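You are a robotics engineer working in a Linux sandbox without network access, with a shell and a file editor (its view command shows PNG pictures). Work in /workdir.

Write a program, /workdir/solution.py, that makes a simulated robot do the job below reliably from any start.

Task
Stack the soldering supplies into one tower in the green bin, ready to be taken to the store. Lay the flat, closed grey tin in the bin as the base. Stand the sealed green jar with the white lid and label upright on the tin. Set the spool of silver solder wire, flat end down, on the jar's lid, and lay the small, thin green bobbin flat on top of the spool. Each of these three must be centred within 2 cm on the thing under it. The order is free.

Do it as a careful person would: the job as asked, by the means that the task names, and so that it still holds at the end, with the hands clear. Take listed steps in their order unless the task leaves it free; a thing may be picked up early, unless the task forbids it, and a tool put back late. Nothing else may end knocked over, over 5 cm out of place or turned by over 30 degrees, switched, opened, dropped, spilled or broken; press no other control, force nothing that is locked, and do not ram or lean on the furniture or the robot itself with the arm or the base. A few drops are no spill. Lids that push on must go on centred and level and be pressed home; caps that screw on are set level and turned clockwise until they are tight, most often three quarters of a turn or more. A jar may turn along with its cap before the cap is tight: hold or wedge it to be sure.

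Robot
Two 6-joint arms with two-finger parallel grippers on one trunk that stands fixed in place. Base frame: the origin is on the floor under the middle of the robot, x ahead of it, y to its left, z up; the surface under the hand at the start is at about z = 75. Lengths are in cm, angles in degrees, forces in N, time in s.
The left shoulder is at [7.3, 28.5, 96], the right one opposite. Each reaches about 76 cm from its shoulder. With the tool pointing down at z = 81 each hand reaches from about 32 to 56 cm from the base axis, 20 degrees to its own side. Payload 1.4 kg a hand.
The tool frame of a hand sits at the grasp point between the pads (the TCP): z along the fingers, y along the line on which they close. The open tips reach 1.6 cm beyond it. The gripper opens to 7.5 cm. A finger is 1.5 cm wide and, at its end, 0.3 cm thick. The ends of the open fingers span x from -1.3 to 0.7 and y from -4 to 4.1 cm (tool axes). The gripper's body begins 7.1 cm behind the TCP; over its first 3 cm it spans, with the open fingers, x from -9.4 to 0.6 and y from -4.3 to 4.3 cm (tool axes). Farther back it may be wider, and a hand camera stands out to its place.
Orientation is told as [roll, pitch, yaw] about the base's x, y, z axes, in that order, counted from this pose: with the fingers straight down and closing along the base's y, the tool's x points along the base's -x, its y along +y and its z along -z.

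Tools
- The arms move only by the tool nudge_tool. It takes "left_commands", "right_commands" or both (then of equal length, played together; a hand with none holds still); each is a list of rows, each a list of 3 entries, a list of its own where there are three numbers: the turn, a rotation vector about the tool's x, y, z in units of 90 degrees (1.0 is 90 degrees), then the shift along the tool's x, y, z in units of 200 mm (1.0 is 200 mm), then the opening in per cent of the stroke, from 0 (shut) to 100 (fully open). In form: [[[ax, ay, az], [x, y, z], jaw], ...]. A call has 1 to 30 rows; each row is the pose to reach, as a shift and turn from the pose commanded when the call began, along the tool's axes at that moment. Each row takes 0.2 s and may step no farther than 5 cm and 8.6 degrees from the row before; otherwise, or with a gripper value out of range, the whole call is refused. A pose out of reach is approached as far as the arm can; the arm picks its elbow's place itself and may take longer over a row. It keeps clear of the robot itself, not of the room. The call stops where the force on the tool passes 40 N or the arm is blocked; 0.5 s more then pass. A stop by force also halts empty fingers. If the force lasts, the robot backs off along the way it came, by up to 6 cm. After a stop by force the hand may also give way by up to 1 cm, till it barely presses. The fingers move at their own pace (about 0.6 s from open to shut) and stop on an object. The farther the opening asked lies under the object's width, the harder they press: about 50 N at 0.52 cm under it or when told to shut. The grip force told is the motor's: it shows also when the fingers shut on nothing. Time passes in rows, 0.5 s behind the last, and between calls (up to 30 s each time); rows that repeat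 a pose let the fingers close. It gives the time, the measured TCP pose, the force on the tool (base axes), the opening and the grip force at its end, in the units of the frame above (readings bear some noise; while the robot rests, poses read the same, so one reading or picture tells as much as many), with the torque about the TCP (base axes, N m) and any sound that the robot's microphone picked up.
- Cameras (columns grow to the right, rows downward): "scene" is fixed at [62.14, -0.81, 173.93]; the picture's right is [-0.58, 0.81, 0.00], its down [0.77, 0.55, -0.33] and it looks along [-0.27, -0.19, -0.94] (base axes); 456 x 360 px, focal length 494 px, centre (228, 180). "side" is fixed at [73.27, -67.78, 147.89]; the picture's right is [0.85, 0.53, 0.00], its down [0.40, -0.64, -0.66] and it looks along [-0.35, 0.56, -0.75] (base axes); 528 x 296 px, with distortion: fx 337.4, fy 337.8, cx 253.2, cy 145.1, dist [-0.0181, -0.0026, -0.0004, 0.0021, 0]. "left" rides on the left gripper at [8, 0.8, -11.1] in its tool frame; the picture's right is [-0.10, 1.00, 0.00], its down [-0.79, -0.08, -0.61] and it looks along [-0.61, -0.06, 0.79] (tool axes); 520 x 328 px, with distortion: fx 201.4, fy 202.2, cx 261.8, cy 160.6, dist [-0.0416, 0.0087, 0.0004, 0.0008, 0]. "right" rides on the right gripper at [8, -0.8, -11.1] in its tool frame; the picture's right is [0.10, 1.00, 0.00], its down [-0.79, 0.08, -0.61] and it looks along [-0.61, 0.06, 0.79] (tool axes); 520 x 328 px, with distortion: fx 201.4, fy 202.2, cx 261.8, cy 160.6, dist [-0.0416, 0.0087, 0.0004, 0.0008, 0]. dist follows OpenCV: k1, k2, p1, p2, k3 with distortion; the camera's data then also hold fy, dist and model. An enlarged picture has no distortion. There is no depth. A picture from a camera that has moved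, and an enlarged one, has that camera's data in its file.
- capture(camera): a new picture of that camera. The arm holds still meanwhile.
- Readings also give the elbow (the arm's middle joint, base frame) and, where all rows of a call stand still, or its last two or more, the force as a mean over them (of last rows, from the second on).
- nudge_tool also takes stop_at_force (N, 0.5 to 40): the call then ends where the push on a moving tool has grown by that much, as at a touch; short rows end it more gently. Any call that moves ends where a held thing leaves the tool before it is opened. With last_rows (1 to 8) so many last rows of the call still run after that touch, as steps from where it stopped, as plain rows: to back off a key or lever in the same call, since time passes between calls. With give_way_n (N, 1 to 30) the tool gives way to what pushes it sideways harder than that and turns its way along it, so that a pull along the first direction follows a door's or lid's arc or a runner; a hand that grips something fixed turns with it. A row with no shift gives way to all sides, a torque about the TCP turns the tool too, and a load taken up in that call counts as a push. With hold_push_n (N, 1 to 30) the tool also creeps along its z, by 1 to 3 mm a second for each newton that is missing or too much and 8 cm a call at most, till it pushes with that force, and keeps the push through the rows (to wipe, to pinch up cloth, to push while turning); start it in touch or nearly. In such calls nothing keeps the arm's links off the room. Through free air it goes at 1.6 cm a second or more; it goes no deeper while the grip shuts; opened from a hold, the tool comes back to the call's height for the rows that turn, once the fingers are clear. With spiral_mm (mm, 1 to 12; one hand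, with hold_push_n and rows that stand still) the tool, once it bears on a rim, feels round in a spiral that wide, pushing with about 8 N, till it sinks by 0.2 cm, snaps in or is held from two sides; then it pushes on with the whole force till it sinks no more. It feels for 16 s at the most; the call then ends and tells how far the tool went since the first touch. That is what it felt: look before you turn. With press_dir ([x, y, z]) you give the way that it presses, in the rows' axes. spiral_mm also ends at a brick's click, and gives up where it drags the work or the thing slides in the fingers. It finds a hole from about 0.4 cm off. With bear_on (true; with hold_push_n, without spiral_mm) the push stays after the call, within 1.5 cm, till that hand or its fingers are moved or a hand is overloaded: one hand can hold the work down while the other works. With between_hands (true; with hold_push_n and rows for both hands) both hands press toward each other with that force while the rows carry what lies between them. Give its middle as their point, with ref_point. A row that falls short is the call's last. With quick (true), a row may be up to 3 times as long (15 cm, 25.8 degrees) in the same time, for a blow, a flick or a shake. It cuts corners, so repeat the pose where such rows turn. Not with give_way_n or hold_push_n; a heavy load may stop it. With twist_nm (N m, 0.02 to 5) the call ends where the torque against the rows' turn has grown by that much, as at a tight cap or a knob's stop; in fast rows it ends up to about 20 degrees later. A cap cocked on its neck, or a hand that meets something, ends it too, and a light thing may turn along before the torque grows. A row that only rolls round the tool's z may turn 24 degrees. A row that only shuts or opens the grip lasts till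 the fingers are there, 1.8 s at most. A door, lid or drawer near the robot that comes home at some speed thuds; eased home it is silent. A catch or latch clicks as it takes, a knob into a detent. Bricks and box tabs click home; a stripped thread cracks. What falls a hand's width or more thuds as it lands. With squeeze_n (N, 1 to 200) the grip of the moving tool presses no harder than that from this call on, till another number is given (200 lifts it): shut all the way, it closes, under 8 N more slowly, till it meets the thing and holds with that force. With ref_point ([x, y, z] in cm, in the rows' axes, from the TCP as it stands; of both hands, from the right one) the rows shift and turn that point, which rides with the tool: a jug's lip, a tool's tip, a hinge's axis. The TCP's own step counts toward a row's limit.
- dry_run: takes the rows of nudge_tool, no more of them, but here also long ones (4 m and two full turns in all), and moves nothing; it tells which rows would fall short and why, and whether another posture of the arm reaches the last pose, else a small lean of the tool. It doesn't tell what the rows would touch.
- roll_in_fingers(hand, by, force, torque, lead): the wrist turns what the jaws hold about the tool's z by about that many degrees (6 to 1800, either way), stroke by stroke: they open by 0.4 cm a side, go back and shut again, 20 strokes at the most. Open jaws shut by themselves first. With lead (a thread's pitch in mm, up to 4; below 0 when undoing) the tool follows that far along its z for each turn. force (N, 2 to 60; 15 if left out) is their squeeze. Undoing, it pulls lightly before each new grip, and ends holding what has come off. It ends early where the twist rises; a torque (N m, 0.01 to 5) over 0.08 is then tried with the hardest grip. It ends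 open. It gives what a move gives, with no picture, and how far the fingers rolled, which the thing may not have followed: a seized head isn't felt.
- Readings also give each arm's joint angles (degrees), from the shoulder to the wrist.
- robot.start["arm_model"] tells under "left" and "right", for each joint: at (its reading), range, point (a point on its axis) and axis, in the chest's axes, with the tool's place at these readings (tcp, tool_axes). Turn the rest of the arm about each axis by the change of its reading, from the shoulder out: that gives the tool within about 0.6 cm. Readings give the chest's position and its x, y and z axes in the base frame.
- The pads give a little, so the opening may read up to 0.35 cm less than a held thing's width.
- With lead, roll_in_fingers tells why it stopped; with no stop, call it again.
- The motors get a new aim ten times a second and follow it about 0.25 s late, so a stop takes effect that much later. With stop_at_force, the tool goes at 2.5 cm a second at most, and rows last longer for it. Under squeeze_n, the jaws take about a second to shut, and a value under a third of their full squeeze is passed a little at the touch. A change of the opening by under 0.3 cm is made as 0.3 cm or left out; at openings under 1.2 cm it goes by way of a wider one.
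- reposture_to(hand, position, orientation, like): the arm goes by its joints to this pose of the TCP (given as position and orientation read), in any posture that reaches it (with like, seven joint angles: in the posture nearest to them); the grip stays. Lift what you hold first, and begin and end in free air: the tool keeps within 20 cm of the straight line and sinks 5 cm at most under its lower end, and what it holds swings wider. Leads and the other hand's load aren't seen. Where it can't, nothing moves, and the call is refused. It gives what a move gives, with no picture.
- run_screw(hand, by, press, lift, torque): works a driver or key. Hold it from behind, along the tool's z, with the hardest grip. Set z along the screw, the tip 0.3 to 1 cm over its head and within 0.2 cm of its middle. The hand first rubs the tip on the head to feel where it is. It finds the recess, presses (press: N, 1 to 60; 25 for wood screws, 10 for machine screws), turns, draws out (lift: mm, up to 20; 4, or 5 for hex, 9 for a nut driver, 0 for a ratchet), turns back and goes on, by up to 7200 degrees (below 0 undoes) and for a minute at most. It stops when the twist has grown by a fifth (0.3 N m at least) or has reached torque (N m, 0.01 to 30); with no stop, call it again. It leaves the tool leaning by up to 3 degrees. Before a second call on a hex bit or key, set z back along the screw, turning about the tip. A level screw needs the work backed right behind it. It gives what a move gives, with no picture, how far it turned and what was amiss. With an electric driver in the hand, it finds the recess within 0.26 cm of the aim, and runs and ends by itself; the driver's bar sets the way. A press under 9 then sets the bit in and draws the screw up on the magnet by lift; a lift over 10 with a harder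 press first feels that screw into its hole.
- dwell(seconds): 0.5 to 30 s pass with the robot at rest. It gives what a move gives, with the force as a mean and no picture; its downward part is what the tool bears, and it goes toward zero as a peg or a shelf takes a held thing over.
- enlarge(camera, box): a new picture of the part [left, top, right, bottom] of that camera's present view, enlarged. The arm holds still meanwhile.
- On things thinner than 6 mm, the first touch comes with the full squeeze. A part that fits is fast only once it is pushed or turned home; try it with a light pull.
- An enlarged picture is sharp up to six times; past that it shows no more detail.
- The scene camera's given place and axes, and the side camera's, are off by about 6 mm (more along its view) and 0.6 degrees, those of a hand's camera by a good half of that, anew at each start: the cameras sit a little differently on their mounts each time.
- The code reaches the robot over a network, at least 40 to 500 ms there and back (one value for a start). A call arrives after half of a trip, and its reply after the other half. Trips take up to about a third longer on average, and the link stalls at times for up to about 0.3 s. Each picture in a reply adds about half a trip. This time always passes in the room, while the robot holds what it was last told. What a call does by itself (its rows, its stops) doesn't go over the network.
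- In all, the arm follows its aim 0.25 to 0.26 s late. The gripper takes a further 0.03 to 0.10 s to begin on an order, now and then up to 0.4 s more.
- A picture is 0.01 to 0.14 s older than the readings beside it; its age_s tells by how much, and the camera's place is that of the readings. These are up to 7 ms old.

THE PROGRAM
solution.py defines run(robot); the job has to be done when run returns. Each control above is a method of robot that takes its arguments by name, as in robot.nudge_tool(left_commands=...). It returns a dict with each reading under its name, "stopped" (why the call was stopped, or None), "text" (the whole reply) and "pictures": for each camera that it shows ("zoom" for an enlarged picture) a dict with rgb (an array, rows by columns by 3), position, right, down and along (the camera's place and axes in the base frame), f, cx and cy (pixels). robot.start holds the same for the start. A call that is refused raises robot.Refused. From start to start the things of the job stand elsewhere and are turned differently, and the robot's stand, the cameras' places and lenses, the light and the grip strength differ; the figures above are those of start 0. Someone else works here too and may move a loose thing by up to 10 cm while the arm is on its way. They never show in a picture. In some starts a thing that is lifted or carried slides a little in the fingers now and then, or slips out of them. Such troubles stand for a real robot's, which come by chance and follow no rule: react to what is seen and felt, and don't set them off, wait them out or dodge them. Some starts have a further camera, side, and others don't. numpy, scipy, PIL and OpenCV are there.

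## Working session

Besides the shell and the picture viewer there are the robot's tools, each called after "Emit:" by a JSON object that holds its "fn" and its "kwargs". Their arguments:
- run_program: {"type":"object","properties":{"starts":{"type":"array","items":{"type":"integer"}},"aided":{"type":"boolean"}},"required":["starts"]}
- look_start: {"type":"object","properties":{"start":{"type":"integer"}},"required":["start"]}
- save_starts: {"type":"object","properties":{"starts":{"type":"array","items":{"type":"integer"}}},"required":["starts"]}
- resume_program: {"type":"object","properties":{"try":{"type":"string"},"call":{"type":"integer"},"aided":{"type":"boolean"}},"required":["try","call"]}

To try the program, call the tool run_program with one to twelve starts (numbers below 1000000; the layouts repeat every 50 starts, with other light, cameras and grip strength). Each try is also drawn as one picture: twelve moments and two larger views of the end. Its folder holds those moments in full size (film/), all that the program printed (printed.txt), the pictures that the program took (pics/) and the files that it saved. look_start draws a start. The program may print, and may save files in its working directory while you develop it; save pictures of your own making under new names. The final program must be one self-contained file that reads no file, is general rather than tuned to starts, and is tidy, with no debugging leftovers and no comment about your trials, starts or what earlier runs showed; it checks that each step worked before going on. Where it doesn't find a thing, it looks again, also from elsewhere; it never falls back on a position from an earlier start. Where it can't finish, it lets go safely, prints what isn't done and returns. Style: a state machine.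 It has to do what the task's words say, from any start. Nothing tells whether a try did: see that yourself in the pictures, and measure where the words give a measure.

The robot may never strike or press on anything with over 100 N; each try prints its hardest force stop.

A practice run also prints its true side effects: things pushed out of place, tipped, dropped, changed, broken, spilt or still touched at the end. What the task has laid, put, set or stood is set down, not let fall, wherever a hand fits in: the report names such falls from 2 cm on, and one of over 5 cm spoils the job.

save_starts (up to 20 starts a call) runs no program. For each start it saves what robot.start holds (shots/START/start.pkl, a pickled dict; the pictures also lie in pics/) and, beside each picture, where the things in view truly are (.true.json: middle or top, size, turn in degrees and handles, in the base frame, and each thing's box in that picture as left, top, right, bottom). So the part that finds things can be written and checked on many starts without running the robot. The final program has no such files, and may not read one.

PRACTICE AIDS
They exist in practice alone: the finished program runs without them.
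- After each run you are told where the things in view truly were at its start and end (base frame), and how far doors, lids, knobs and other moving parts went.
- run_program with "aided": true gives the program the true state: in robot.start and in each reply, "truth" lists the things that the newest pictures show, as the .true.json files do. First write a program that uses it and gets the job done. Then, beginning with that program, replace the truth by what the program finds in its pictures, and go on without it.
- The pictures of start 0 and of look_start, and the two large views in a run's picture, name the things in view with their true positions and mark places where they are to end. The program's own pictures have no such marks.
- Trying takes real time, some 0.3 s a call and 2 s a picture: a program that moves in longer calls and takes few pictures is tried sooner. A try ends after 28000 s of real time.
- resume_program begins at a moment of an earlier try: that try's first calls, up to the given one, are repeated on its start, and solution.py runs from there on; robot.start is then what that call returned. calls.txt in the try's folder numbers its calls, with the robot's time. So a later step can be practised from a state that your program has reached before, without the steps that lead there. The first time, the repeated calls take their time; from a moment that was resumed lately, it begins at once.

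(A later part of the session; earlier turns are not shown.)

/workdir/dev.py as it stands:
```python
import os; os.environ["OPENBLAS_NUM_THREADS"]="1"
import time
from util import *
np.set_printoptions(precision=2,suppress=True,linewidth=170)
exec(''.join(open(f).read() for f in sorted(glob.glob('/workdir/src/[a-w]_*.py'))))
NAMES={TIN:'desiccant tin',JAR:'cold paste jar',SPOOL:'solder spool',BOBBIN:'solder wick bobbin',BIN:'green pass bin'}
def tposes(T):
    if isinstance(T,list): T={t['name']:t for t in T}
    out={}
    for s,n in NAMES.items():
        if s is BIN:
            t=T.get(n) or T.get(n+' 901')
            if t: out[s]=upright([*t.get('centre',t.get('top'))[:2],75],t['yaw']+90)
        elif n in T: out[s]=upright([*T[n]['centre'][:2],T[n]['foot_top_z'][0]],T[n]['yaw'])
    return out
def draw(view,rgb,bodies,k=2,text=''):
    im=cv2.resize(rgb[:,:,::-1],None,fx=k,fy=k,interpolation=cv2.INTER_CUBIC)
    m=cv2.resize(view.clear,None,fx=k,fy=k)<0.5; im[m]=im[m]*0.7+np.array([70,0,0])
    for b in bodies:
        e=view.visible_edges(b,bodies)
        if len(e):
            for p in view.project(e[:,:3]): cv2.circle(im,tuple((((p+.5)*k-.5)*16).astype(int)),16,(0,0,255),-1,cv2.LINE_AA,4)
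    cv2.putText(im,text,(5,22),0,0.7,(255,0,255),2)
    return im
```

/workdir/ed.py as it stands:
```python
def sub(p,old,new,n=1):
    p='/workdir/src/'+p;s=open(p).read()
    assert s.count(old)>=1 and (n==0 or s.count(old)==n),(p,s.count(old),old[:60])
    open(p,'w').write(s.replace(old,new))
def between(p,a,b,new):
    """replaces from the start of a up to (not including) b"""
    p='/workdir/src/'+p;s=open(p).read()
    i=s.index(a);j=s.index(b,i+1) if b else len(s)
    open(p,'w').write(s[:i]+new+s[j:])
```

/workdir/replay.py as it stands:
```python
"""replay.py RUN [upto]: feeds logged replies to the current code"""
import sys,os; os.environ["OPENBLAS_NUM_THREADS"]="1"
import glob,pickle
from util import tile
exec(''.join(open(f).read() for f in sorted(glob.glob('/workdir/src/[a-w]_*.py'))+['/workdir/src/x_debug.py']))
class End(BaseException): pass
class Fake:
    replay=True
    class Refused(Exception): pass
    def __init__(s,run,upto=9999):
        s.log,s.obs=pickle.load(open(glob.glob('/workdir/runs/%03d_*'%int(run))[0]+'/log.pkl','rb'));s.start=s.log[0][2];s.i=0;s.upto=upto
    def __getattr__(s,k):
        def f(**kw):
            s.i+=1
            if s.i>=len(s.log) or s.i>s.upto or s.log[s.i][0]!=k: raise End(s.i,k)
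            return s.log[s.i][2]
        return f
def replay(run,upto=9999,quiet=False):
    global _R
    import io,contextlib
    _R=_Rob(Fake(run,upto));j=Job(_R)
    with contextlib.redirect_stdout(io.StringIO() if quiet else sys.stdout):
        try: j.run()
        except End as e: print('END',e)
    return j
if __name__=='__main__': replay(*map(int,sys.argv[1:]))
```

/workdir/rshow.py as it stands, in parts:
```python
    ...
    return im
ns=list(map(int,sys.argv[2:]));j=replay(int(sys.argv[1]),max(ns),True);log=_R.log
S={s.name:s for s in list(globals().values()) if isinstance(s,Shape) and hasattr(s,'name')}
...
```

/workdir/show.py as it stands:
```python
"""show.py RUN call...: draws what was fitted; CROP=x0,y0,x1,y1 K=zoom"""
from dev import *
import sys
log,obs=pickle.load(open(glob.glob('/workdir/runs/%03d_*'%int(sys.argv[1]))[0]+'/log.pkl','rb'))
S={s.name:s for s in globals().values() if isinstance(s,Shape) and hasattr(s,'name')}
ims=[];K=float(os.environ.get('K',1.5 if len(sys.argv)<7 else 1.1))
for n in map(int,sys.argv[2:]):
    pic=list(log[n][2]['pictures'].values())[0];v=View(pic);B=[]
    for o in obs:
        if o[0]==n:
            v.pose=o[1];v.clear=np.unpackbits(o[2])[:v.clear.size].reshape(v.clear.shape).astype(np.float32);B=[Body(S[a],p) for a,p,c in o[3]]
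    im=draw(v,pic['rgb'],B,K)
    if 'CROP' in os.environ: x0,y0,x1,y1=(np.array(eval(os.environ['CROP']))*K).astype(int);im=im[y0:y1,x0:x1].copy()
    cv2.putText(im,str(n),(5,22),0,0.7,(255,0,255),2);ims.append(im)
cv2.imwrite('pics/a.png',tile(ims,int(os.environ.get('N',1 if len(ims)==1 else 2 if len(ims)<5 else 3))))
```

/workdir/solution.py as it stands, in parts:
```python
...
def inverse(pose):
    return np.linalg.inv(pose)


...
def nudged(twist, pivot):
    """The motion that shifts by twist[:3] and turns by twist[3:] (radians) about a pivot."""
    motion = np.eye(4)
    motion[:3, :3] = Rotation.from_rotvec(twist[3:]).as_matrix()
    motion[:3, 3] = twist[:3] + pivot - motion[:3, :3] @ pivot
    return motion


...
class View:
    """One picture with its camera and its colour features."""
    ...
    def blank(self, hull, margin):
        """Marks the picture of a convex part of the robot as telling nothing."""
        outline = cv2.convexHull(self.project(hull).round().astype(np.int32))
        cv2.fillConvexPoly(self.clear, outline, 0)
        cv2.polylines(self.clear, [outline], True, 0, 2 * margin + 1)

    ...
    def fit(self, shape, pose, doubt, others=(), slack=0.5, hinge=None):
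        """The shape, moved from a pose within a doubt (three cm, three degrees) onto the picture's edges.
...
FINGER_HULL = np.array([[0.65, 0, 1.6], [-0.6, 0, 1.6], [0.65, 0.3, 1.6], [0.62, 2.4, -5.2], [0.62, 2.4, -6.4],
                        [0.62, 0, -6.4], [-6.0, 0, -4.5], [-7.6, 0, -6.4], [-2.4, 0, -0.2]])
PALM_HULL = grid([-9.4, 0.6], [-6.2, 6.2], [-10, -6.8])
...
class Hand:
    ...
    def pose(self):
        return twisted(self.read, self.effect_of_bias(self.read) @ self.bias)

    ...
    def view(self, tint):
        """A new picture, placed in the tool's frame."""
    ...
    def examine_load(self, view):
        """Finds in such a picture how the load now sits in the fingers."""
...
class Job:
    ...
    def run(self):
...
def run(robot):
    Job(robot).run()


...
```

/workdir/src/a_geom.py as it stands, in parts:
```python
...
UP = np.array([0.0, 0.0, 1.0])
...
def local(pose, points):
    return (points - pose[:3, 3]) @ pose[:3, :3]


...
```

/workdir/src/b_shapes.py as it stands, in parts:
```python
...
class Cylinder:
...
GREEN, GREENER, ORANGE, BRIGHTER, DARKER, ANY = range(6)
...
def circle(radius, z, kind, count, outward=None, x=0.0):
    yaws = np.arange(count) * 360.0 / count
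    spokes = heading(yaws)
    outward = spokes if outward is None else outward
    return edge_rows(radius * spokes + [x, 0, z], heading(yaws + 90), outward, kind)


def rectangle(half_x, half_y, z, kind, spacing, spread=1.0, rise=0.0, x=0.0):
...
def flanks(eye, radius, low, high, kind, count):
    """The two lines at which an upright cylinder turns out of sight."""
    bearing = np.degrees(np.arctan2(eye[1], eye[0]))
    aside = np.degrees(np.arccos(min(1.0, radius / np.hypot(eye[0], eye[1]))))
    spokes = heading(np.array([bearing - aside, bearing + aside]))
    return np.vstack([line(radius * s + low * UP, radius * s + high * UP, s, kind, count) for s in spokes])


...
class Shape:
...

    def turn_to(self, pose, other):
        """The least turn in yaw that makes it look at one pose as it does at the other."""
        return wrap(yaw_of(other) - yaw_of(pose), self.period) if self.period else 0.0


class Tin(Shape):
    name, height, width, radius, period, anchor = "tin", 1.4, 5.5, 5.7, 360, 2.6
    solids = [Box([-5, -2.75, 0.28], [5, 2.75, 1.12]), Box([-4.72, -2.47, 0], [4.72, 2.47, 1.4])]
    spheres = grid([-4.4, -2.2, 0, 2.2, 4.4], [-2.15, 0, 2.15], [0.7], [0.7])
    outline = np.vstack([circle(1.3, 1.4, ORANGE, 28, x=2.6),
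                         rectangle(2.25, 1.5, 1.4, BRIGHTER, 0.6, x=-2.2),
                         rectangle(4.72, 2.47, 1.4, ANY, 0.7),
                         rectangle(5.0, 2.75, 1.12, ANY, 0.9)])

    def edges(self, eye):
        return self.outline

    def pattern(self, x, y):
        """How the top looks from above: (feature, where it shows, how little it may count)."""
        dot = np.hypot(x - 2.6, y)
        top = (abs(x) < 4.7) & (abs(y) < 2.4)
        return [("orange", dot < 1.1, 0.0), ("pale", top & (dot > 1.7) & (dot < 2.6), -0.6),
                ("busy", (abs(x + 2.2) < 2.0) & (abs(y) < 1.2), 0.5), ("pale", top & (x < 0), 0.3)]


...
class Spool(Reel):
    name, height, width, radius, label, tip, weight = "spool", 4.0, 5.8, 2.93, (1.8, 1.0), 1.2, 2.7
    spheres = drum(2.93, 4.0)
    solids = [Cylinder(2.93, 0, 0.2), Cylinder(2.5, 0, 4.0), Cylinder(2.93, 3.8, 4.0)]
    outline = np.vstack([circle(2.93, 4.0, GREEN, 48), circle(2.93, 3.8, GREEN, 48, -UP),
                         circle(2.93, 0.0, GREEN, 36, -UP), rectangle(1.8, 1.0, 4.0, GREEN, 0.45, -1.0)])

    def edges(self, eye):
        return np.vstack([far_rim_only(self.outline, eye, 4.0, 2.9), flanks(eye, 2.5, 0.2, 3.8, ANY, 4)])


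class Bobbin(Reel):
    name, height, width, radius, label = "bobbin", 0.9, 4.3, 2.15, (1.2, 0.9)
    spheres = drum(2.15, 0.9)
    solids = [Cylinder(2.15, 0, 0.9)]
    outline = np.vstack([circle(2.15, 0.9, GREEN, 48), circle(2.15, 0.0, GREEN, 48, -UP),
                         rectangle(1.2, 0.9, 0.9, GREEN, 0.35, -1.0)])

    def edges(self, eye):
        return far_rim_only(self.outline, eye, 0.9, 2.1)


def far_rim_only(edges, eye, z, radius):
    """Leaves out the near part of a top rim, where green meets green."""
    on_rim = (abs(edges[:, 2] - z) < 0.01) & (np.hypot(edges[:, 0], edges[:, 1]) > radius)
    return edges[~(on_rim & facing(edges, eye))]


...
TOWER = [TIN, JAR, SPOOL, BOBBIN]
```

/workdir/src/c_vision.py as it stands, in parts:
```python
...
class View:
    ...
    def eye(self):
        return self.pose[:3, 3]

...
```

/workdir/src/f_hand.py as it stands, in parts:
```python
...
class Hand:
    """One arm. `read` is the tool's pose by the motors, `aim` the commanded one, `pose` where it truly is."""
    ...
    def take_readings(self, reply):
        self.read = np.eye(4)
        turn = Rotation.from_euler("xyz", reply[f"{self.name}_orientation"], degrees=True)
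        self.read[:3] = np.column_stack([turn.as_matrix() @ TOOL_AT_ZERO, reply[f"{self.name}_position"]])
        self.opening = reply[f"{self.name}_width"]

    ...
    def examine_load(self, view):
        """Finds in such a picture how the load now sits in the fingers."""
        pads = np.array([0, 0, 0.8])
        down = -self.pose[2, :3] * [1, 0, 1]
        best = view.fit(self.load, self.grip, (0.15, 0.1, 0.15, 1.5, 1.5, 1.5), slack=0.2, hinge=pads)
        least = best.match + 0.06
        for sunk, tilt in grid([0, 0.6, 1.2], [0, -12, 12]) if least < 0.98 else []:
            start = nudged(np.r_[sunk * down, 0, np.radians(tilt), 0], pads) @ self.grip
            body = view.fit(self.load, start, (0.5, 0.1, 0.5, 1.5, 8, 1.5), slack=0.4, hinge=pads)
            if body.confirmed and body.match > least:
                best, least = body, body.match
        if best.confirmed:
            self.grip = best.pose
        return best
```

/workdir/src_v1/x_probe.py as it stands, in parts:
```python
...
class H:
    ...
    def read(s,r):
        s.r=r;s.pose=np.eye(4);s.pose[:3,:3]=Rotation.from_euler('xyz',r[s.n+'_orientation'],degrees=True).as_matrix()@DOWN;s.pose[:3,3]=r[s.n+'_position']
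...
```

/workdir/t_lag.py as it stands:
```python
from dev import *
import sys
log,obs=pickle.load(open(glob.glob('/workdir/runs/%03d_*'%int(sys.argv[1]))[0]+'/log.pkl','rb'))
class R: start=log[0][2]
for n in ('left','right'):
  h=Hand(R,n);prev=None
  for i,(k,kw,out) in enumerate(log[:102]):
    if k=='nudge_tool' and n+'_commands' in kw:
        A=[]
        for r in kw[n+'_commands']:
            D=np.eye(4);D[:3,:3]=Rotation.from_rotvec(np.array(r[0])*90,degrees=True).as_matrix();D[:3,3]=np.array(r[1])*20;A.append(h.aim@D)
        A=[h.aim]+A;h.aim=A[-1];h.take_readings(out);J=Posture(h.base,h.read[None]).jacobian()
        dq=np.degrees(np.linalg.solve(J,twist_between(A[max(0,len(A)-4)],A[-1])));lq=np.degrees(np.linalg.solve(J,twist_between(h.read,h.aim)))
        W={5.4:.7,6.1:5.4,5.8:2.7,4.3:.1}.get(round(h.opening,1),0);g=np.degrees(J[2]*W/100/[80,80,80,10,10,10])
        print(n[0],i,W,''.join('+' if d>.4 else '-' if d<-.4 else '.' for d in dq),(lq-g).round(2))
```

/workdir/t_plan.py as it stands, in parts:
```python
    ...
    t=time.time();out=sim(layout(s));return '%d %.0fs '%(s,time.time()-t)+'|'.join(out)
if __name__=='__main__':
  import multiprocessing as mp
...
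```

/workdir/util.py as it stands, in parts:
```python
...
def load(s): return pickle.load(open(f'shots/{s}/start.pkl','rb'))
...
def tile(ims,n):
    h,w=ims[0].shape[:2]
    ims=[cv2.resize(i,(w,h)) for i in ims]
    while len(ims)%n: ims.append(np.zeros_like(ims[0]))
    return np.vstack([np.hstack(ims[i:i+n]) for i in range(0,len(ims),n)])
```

```bash
cd /workdir && sed -i "s#glob.glob('/workdir/runs/%03d_\*'%int(sys.argv\[1\]))\[0\]#rundir(sys.argv[1])#" show.py t_lag.py && sed -i "s#glob.glob('/workdir/runs/%03d_\*'%int(run))\[0\]#rundir(run)#; s#from util import tile#from util import tile,rundir#; s#replay(\*map(int,sys.argv\[1:\]))#replay(sys.argv[1],*map(int,sys.argv[2:]))#" replay.py && sed -i "s#replay(int(sys.argv\[1\])#replay(sys.argv[1]#" rshow.py && cat >> util.py <<'E'
def rundir(r):
    import glob
    a,_,b=str(r).partition('/');return glob.glob('/workdir/runs/%03d_start%s'%(int(a),b or '*'))[0]
E
K=3 CROP=170,80,350,260 N=3 python3 show.py 11/1 145 148 156 158 168 179
```

```text
(no output)
```

View /workdir/pics/a.png

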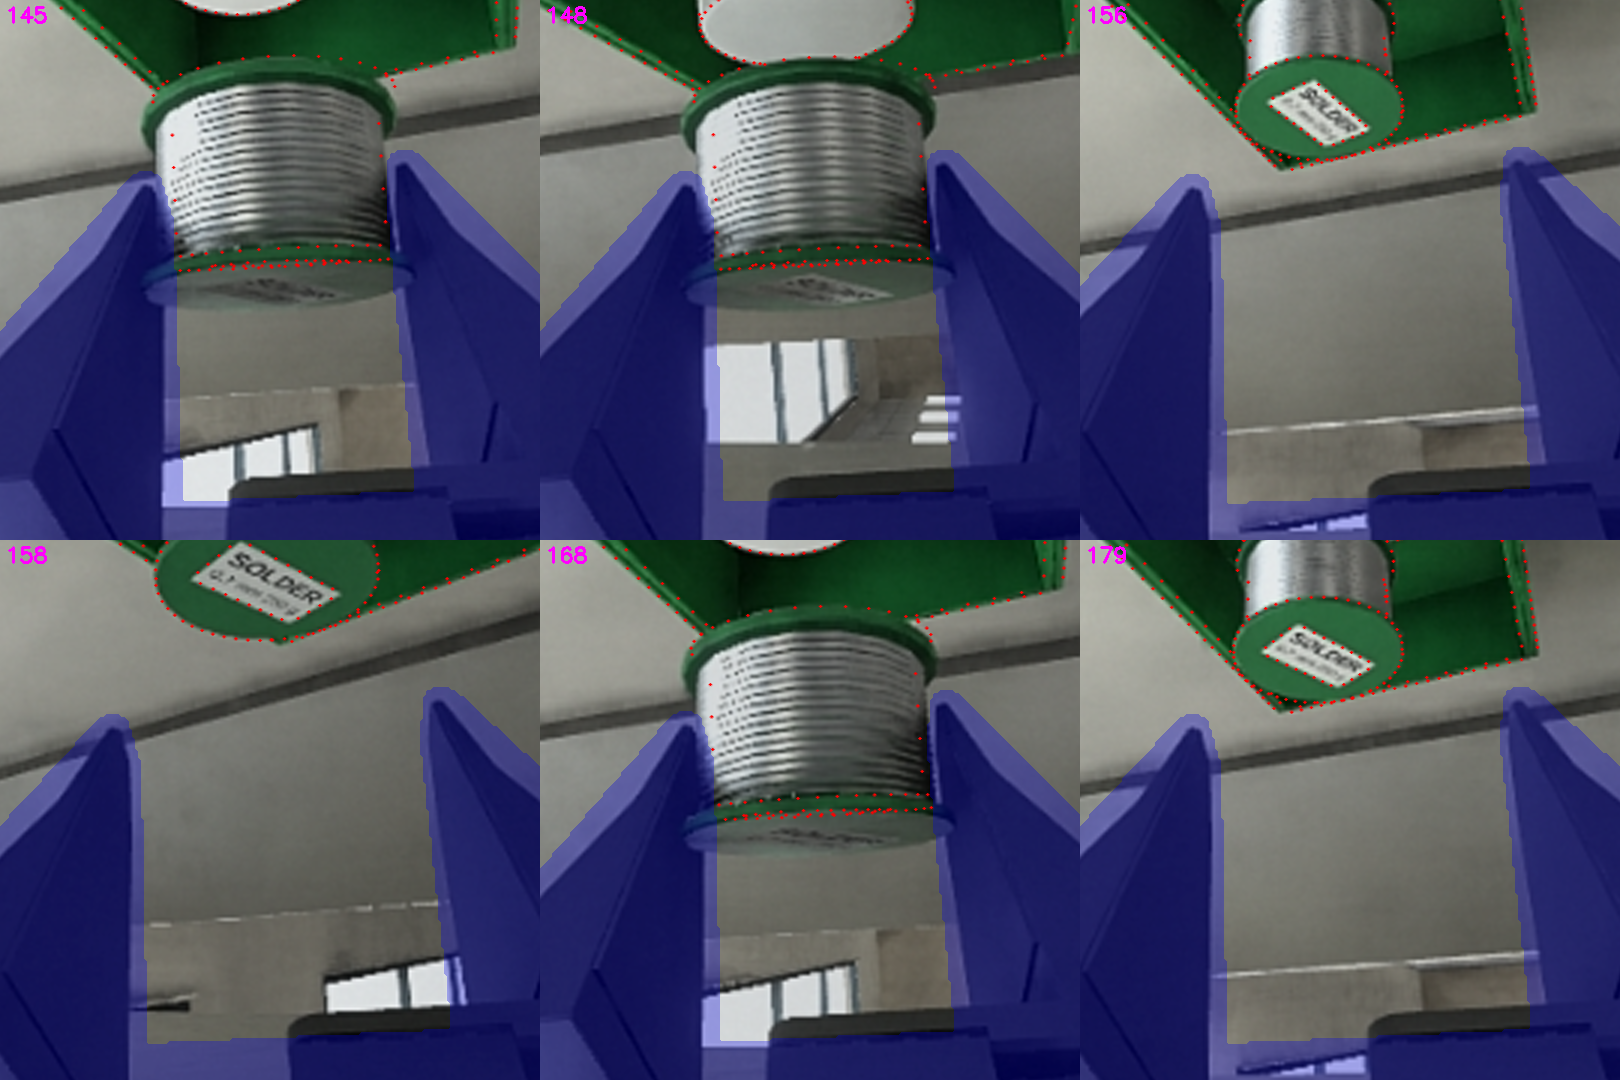

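```bash
cd /workdir && cat > t_slide.py <<'E'
from dev import *
import sys
for r in sys.argv[1:]:
  for d in sorted(glob.glob('runs/%03d_start*'%int(r))):
    log,obs=pickle.load(open(d+'/log.pkl','rb'))
    class R: start=log[0][2]
    for n in ('left','right'):
        h=Hand(R,n);cur=[];name=None
        for i,(k,kw,out) in enumerate(log+[log[0]]):
            if n+'_width' not in out: continue
            h.take_readings(out);s=[s for s in TOWER if abs(s.width-h.opening)<.15]
            if s and out[n+'_finger_force']>10:
                t={t['name']:t for t in out.get('truth') or []}.get(NAMES[s[0]]);name=s[0].name
                if t: cur.append((i,local(h.read,np.array(t['centre'])),t.get('tilt'),h.read[2,3]))
            elif cur:
                p=np.array([c[1] for c in cur]);j=np.linalg.norm(np.diff(p,axis=0),axis=1)
                if (len(j) and j.max()>.25) or out['stopped']:
                    t={t['name']:t for t in out.get('truth') or []}.get([v for k,v in NAMES.items() if k.name==name][0])
                    print(d[5:],name,[(cur[a+1][0],(p[a+1]-p[a]).round(1).tolist(),cur[a][2],cur[a+1][2]) for a in np.flatnonzero(j>.25)],('OUT #%d z%.1f w%.1f %s'%(i,h.read[2,3],h.opening,t and (t['centre'],t.get('tilt')))) if out['stopped'] else '')
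                cur=[]
E
python3 t_slide.py 11; grep -h HELD runs/011_start[234]/printed.txt | sed -E 's/ look.*HELD//' | tr -d '\n'; python3 - <<'E'
import pickle
log,obs=pickle.load(open('/workdir/runs/011_start2/log.pkl','rb'))
for i,(k,kw,o) in enumerate(log):
    if o.get('stopped'): print(i,o['text'].split('right_elbow')[-1][25:900],[t for t in o['truth'] if 'tin' in t['name']])
E
```

```text
011_start1 tin [] OUT #57 z85.2 w0.0 ([36.0, -2.0, 75.7], 0)
011_start1 jar [(75, [0.2, -0.1, 0.2], 0, 1), (76, [-0.5, -0.6, -0.2], 1, 1)] 
011_start1 tin [(98, [-0.4, -0.1, 0.5], 0, 1)] 
011_start1 spool [(144, [-0.1, 0.4, 0.3], 0, 1), (146, [0.3, 0.0, 0.0], 1, 10)] 
011_start1 spool [(167, [-0.1, 0.4, 0.1], 0, 0)] 
011_start1 spool [(190, [-0.2, 0.4, 0.2], 0, 0)] 
011_start1 spool [(212, [-0.2, 0.2, 0.1], 0, 0), (214, [0.6, -0.0, 0.2], 0, 10)] 
011_start1 spool [(235, [-0.2, 0.3, 0.1], 1, 0)] 
011_start1 spool [(258, [-0.2, 0.2, 0.1], 0, 0)] 
011_start1 spool [] OUT #280 z92.1 w1.8 ([57.7, 5.7, 85.1], 0)
011_start1 tin [(33, [-0.0, 0.2, -0.3], 1, 1)] 
011_start1 spool [(299, [-0.1, 0.3, 0.1], 0, 1), (301, [0.3, 0.1, 0.0], 1, 7), (306, [-0.2, -0.1, -0.2], 8, 7)] 
011_start1 spool [(321, [0.2, -0.0, 0.1], 0, 1)] 
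011_start1 spool [(368, [-0.1, -0.2, -0.0], 0, 0)] 
011_start1 spool [(390, [0.3, -0.1, 0.1], 0, 1), (393, [0.2, -0.2, 0.0], 0, 6)] 
011_start2 tin [] OUT #21 z79.8 w1.3 ([53.2, -36.4, 75.7], 0)
011_start2 tin [] OUT #40 z85.6 w0.0 ([50.3, -35.6, 75.7], 0)
011_start2 tin [(59, [0.8, -0.7, -0.1], 1, 1), (61, [-0.1, 0.3, 0.0], 1, 0)] 
011_start2 jar [(82, [-0.0, 0.4, 0.1], 0, 0), (88, [0.2, -0.1, 0.4], 0, 1)] 
011_start2 spool [(105, [-0.4, 1.2, -0.0], 0, 1)] 
011_start2 bobbin [(127, [-0.6, -0.8, 0.1], 0, 0)] 
011_start3 spool [(129, [0.1, 0.5, 0.1], 1, 1)] 
011_start3 bobbin [(151, [-0.4, -0.4, -0.0], 0, 1)] 
011_start3 bobbin [(20, [-0.1, -0.4, -0.0], 0, 0)] 
011_start3 tin [(80, [-0.5, -1.3, 0.3], 1, 1), (82, [0.2, 0.3, -0.0], 1, 1)] 
011_start3 jar [(102, [0.3, 0.1, 0.2], 0, 0), (103, [-0.5, 0.6, 0.1], 0, 1)] 
011_start4 tin [(42, [-0.1, 0.4, -0.3], 1, 2)] 
011_start4 bobbin [(132, [0.1, -0.3, 0.0], 0, 0)] 
  #60 m0.94 tilt1 e-0.5,+0.4,+0.1 tt1  #63 m0.95 tilt0 e-0.5,+0.3,+0.1 tt1  #83 m0.93 tilt0 e-0.4,+0.1,+0.1 tt0  #86 m0.95 tilt1 e-0.5,+0.4,-0.0 tt0  #106 m0.97 tilt1 e-0.3,+0.2,+0.0 tt1  #109 m0.94 tilt2 e-0.4,+0.3,-0.0 tt1  #128 m0.97 tilt1 e-0.3,+0.6,-0.1 tt0  #131 m1.00 tilt1 e-0.4,+0.4,-0.1 tt1  #21 m1.00 tilt1 e-0.1,-0.5,+0.2 tt0  #24 m1.00 tilt0 e-0.2,-0.4,+0.1 tt1  #43 m0.92 tilt0 e+0.4,-0.5,+0.3 tt0  #46 m0.89 tilt1 e+0.1,-0.5,-0.0 tt0  #81 m0.98 tilt2 e+0.3,-0.6,-0.1 tt1  #84 m0.98 tilt1 e+0.6,-0.9,+0.0 tt2  #104 m0.91 tilt1 e+0.5,-1.0,+0.1 tt1  #107 m0.93 tilt0 e+0.3,-0.8,+0.1 tt0  #130 m0.85 tilt2 e+0.3,-0.7,+0.2 tt1  #133 m0.80 tilt1 e+0.4,-0.6,-0.0 tt1  #152 m1.00 tilt0 e+0.3,-0.3,-0.2 tt1  #155 m1.00 tilt1 e+0.3,-0.6,-0.1 tt1  #21 m0.91 tilt2 e-0.4,-0.4,+0.5 tt1  #24 m0.89 tilt1 e+0.0,+0.2,+0.3 tt3  #43 m0.58 tilt3 e+0.5,-0.8,+0.1 tt2  #46 m0.65 tilt1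 e+0.4,-0.7,+0.1 tt1  #65 m0.90 tilt0 e+0.4,-0.4,+0.1 tt0  #68 m0.93 tilt0 e+0.4,-0.5,+0.0 tt1  #88 m0.97 tilt1 e+0.5,-0.6,+0.0 tt0  #91 m0.97 tilt2 e+0.4,-0.5,-0.0 tt2  #111 m0.96 tilt1 e+0.1,-1.0,-0.1 tt1  #114 m0.94 tilt1 e+0.3,-0.7,+0.1 tt1  #133 m0.88 tilt0 e+0.2,-0.4,+0.1 tt0  #136 m0.95 tilt0 e+0.4,-0.6,-0.1 tt121 right joints allow a turn about the tool's z of: [30.0, -210.0]
chest position: [0.0, -0.0, 96.0]
chest axes: [[1.0, 0.0, 0.0], [0.0, 1.0, 0.0], [0.0, 0.0, 1.0]]
stopped in row 7 (right hand): the held thing left the tool; the commanded pose is now the measured one [{'name': 'desiccant tin', 'centre': [53.2, -36.4, 75.7], 'size': [10.0, 5.5, 1.4], 'yaw': 89.0, 'tilt': 0, 'foot_top_z': [75.0, 76.4]}]
40 right joints allow a turn about the tool's z of: [220.0, -20.0]
chest position: [0.0, -0.0, 96.0]
chest axes: [[1.0, 0.0, 0.0], [0.0, 1.0, 0.0], [0.0, 0.0, 1.0]]
stopped in row 6 (right hand): the held thing left the tool; the commanded pose is now the measured one [{'name': 'desiccant tin', 'centre': [50.3, -35.6, 75.7], 'size': [10.0, 5.5, 1.4], 'yaw': 92.0, 'tilt': 0, 'foot_top_z': [75.0, 76.4]}]
```

```bash
cd /workdir && cat > mk_held.py <<'E'
"""collects held views: mk_held.py RUN..., using each run's own solution.py"""
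import sys,glob,pickle,io,contextlib,os
os.environ["OPENBLAS_NUM_THREADS"]="1"
class End(BaseException): pass
class Fake:
    class Refused(Exception): pass
    def __init__(s,d): s.log,_=pickle.load(open(d+'/log.pkl','rb'));s.start=s.log[0][2];s.i=0
    def __getattr__(s,k):
        def f(**kw):
            s.i+=1
            if s.i>=len(s.log) or s.log[s.i][0]!=k: raise End()
            return s.log[s.i][2]
        return f
def one(d):
    G={'__name__':'__main__'};exec(open(d+'/solution.py').read(),G);F=Fake(d);G['_R']=G['_Rob'](F);j=G['Job'](G['_R']);out=[];ex=G['Hand'].examine_load;st={}
    def e(h,view):
        if st.get('g') is not h.grip: st['g0']=h.grip.copy()
        out.append(dict(d=d[5:],n=F.i,shape=h.load.name,pic=F.log[F.i][2]['pictures'][h.name],tint=view.tint,mount=view.pose.copy(),opening=h.opening,grip=st['g0'],pose=h.pose))
        r=ex(h,view);st['g']=h.grip;return r
    G['Hand'].examine_load=e
    with contextlib.redirect_stdout(io.StringIO()):
        try: j.run()
        except End: pass
    print(d,F.i,len(F.log),len(out));return out
if __name__=='__main__':
    import multiprocessing as mp
    H=pickle.load(open('held.pkl','rb')) if os.path.exists('held.pkl') else []
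    for o in mp.Pool(2).map(one,[d for r in sys.argv[1:] for d in sorted(glob.glob('runs/%03d_start*'%int(r)))]): H+=o
    pickle.dump(H,open('held.pkl','wb'))
E
python3 mk_held.py 11
cat > t_held.py <<'E'
from dev import *
import sys
H=pickle.load(open('held.pkl','rb'));S={s.name:s for s in TOWER}
def hview(h):
    v=View(h['pic'],h['tint']);v.pose=h['mount']
    for side in (-1,1): v.blank((FINGER_HULL+[0,h['opening']/2,0])*[1,side,1],2)
    v.blank(PALM_HULL,4);return v
class FH: pass
def exam(h,v,grip):
    f=FH();f.load=S[h['shape']];f.grip=grip;f.pose=h['pose'];b=Hand.examine_load(f,v);return f.grip,b
def one(i):
    h=H[i];v=hview(h);g,b=exam(h,v,h['grip']);rng=np.random.default_rng(i);res=[]
    def err(a,c): return np.linalg.norm(a[:3,3]-c[:3,3]),np.degrees(np.arccos(min(1,a[:3,2]@c[:3,2])))
    for k in range(4):
        a=rng.normal(0,.6);down=-h['pose'][2,:3]*[1,0,1];way=Rotation.from_rotvec([0,a,0]).apply(down)
        g2=inverse(nudged(np.r_[way*rng.uniform(.3,1.0),0,np.radians(rng.uniform(-14,14)),0],np.array([0,0,.8])))@g
        res.append(err(exam(h,v,g2)[0],g))
    return i,err(g,h['grip']),b.match,res
if __name__=='__main__':
  if sys.argv[1:] and sys.argv[1].isdigit():
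    ims=[]
    for i in map(int,sys.argv[1:]):
        h=H[i];v=hview(h);s=S[h['shape']];b=v.fit(s,h['grip'],(.15,.1,.15,1.5,1.5,1.5),slack=.2,hinge=np.array([0,0,.8]))
        ims.append(draw(v,h['pic']['rgb'],[b],4)[260:860,780:1320].copy());cv2.putText(ims[-1],'%d m%.2f'%(i,b.match),(5,22),0,0.7,(255,0,255),2)
    cv2.imwrite('pics/a.png',tile(ims,3))
  else:
    import multiprocessing as mp
    R=mp.Pool(2).map(one,[i for i in range(len(H)) if not sys.argv[1:] or H[i]['shape'] in sys.argv[1:]])
    for n in S:
        r=[x for x in R if H[x[0]]['shape']==n]
        if not r: continue
        e=np.array([x[3] for x in r])
        print(n,len(r),'match',np.percentile([x[2] for x in r],[0,10,50]).round(2),'false',[(x[0],round(x[1][0],1).item(),round(x[1][1])) for x in r if x[1][0]>.45 or x[1][1]>4],'recover cm',np.percentile(e[...,0],[50,90,100]).round(2),'deg',np.percentile(e[...,1],[50,90,100]).round(1),'worst',[r[k][0] for k in np.argsort([x[2] for x in r])[:3]])
E
python3 t_held.py
```

```text
runs/011_start2 141 142 8
runs/011_start3 181 182 12
runs/011_start1 427 428 32
runs/011_start4 146 147 12
tin 12 match [0.58 0.67 0.91] false [(0, 0.5, 11)] recover cm [0.08 0.7  0.96] deg [ 0.3  7.2 21.6] worst [54, 55, 1]
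jar 14 match [0.89 0.9  0.91] false [] recover cm [0.02 0.16 0.72] deg [0.2 1.7 7.3] worst [43, 53, 6]
spool 28 match [0.7  0.72 0.79] false [(8, 0.9, 11), (9, 0.9, 11), (10, 0.9, 10), (11, 0.9, 10), (12, 0.8, 9), (13, 0.7, 9), (14, 0.9, 10), (15, 1.5, 12), (16, 0.9, 10), (17, 0.9, 10), (18, 0.9, 9), (19, 0.8, 10), (20, 1.0, 7), (24, 0.7, 3), (25, 1.0, 8), (26, 0.9, 6), (27, 0.9, 5), (28, 1.0, 7), (29, 0.9, 6)] recover cm [0.09 0.43 0.97] deg [0.4 1.3 5.8] worst [21, 17, 16]
bobbin 10 match [0.88 0.88 0.98] false [] recover cm [0.18 0.43 0.55] deg [0.9 2.9 5.9] worst [62, 31, 30]
```

```bash
cd /workdir && python3 t_held.py 8 21 36 54 0 62
```

```text
(no output)
```

View /workdir/pics/a.png

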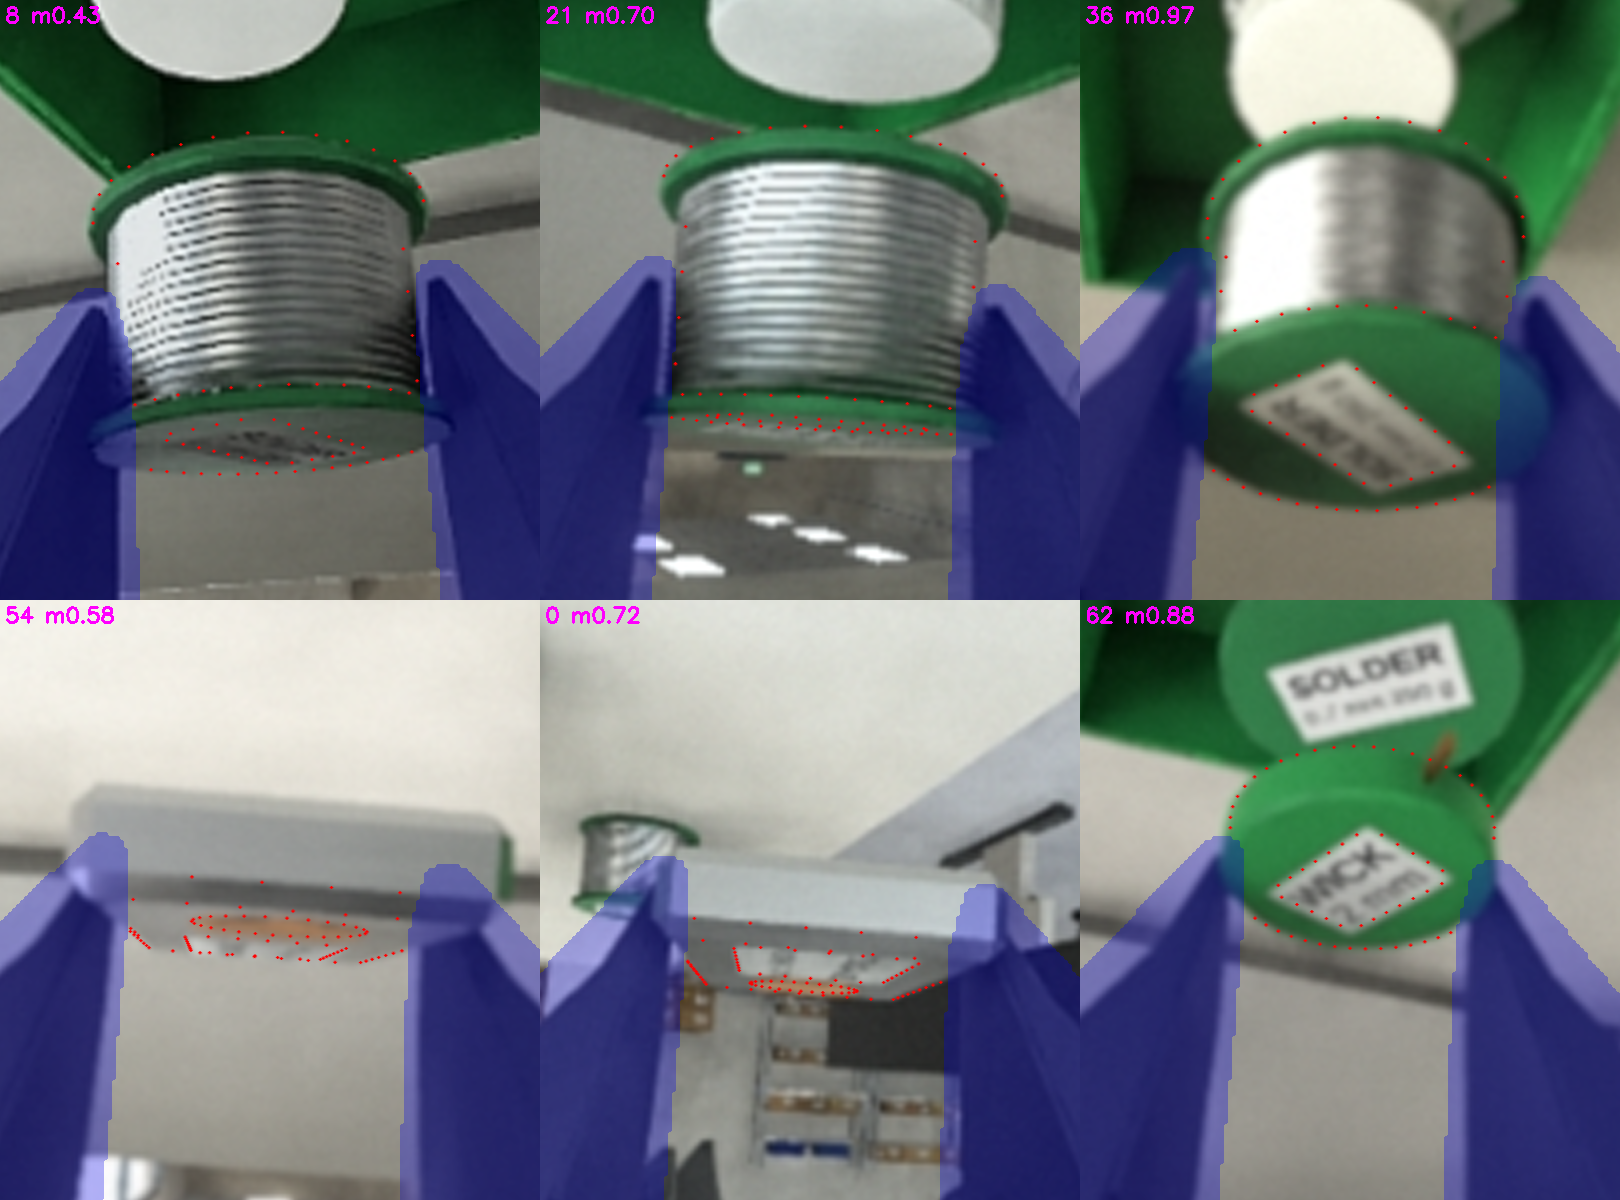

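```bash
cd /workdir && python3 - <<'E'
from ed import *
sub('b_shapes.py','''                         rectangle(5.0, 2.75, 1.12, ANY, 0.9)])

    def edges(self, eye):
        return self.outline
''','''                         rectangle(5.0, 2.75, 1.12, ANY, 0.9)])
    profile = np.vstack([rectangle(5 - inset, 2.75 - inset, z, ANY, 0.7)
                         for inset, z in ((0.28, 0), (0, 0.28), (0, 1.12), (0.28, 1.4))]
                        + [circle(1.3, 1.4, ANY, 12, x=2.6)])

    def edges(self, eye):
        return self.profile if self.edge_on(eye) else self.outline
''')
sub('b_shapes.py','''    def turn_to(self, pose, other):''','''    def edge_on(self, eye):
        """Whether its top is seen at so low an angle that glare hides its colours."""
        return eye[2] - self.height < 0.33 * np.hypot(eye[0], eye[1])

    def turn_to(self, pose, other):''')
between('b_shapes.py','    solids = [Cylinder(2.93, 0, 0.2)','class Bobbin','''    solids = [Cylinder(2.93, 0, 0.26), Cylinder(2.6, 0, 4.0), Cylinder(2.93, 3.74, 4.0)]
    side = np.vstack([circle(2.93, 3.74, GREEN, 48, -UP), circle(2.6, 0.26, GREEN, 30, UP),
                      circle(2.93, 0.0, GREEN, 36, -UP)])
    top = np.vstack([circle(2.93, 4.0, GREEN, 48), rectangle(1.8, 1.0, 4.0, GREEN, 0.45, -1.0)])

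    def edges(self, eye):
        top = circle(2.93, 4.0, ANY, 30) if self.edge_on(eye) else far_rim_only(self.top, eye, 4.0, 2.9)
        return np.vstack([top, self.side, flanks(eye, 2.6, 0.26, 3.74, ANY, 6)])


''')
between('b_shapes.py','    outline = np.vstack([circle(2.15, 0.9','def far_rim_only','''    side = circle(2.15, 0.0, GREEN, 48, -UP)
    top = np.vstack([circle(2.15, 0.9, GREEN, 48), rectangle(1.2, 0.9, 0.9, GREEN, 0.35, -1.0)])

    def edges(self, eye):
        top = circle(2.15, 0.9, ANY, 30) if self.edge_on(eye) else far_rim_only(self.top, eye, 0.9, 2.1)
        return np.vstack([top, self.side])


''')
sub('f_hand.py','least = best.match + 0.06','least = max(best.match + 0.1, 0.7)')
E
python3 t_held.py;python3 t_held.py 8 21 36 54 0 62
```

```text
tin 12 match [0.85 0.9  0.91] false [] recover cm [0.08 0.64 0.82] deg [0.3 7.7 9.6] worst [0, 44, 45]
jar 14 match [0.89 0.9  0.91] false [] recover cm [0.02 0.16 0.69] deg [0.2 2.3 7. ] worst [43, 53, 6]
spool 28 match [0.83 0.85 0.92] false [(15, 0.5, 1)] recover cm [0.14 0.48 0.91] deg [ 0.9  6.6 10.9] worst [26, 12, 27]
bobbin 10 match [0.88 0.94 0.99] false [] recover cm [0.19 0.4  0.94] deg [0.8 2.9 6.9] worst [62, 31, 63]
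```

View /workdir/pics/a.png

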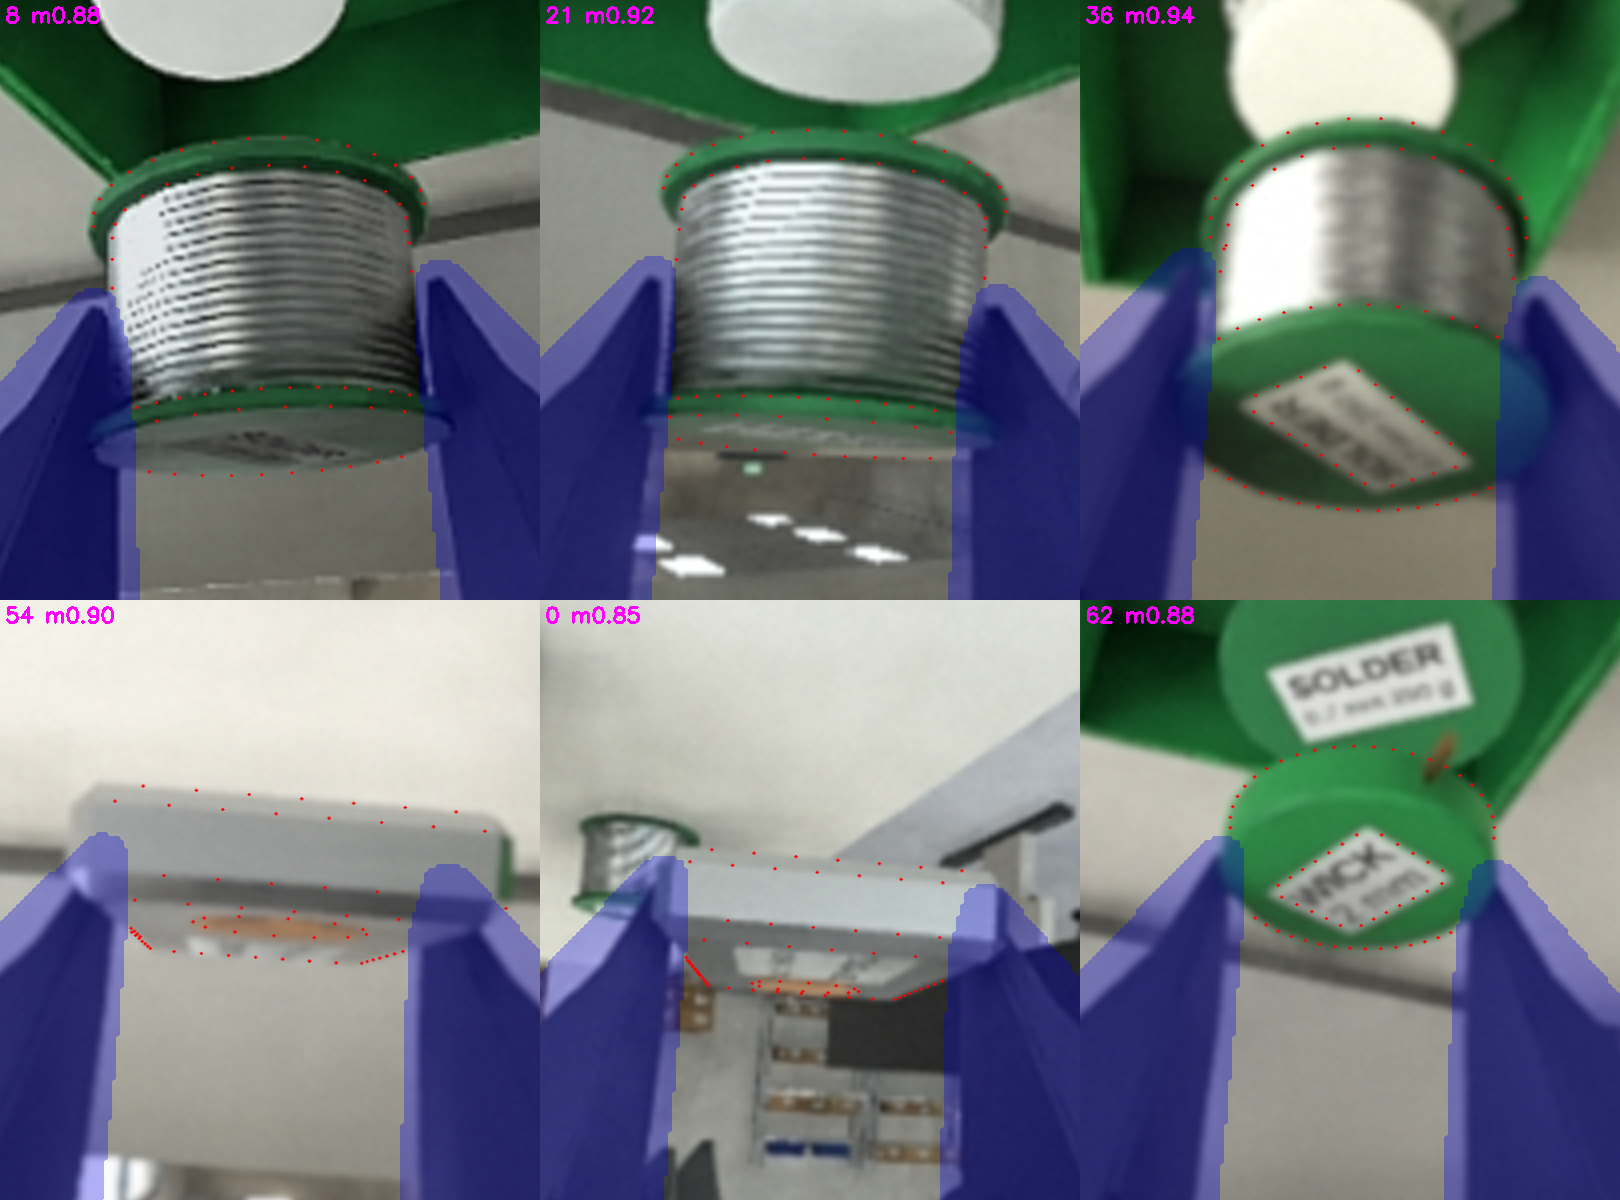

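```bash
cd /workdir && K=5 CROP=220,20,330,150 N=3 python3 show.py 11/1 133 156 424 && cp pics/a.png pics/b.png && K=5 CROP=210,30,320,160 N=3 python3 show.py 11/2 93 116 138; python3 -c "
import cv2,numpy as np
cv2.imwrite('pics/a.png',np.vstack([cv2.imread('pics/b.png'),cv2.imread('pics/a.png')]))"; grep -E "#(9[0-9]|11[0-9]) look" runs/011_start2/printed.txt | cut -c1-20
```

```text
  #94 look [ 0.  -0.
  #96 look [ 0.3 -0.
  #99 look [ 0.1  0.
  #116 look [ 0.  -0
  #118 look [0.1 0.4Traceback (most recent call last):
  File "/workdir/show.py", line 8, in <module>
    pic=list(log[n][2]['pictures'].values())[0];v=View(pic);B=[]
        ~~~~~~~~~~~~~~~~~~~~~~~~~~~~~~~~~~~~^^^
IndexError: list index out of range
```

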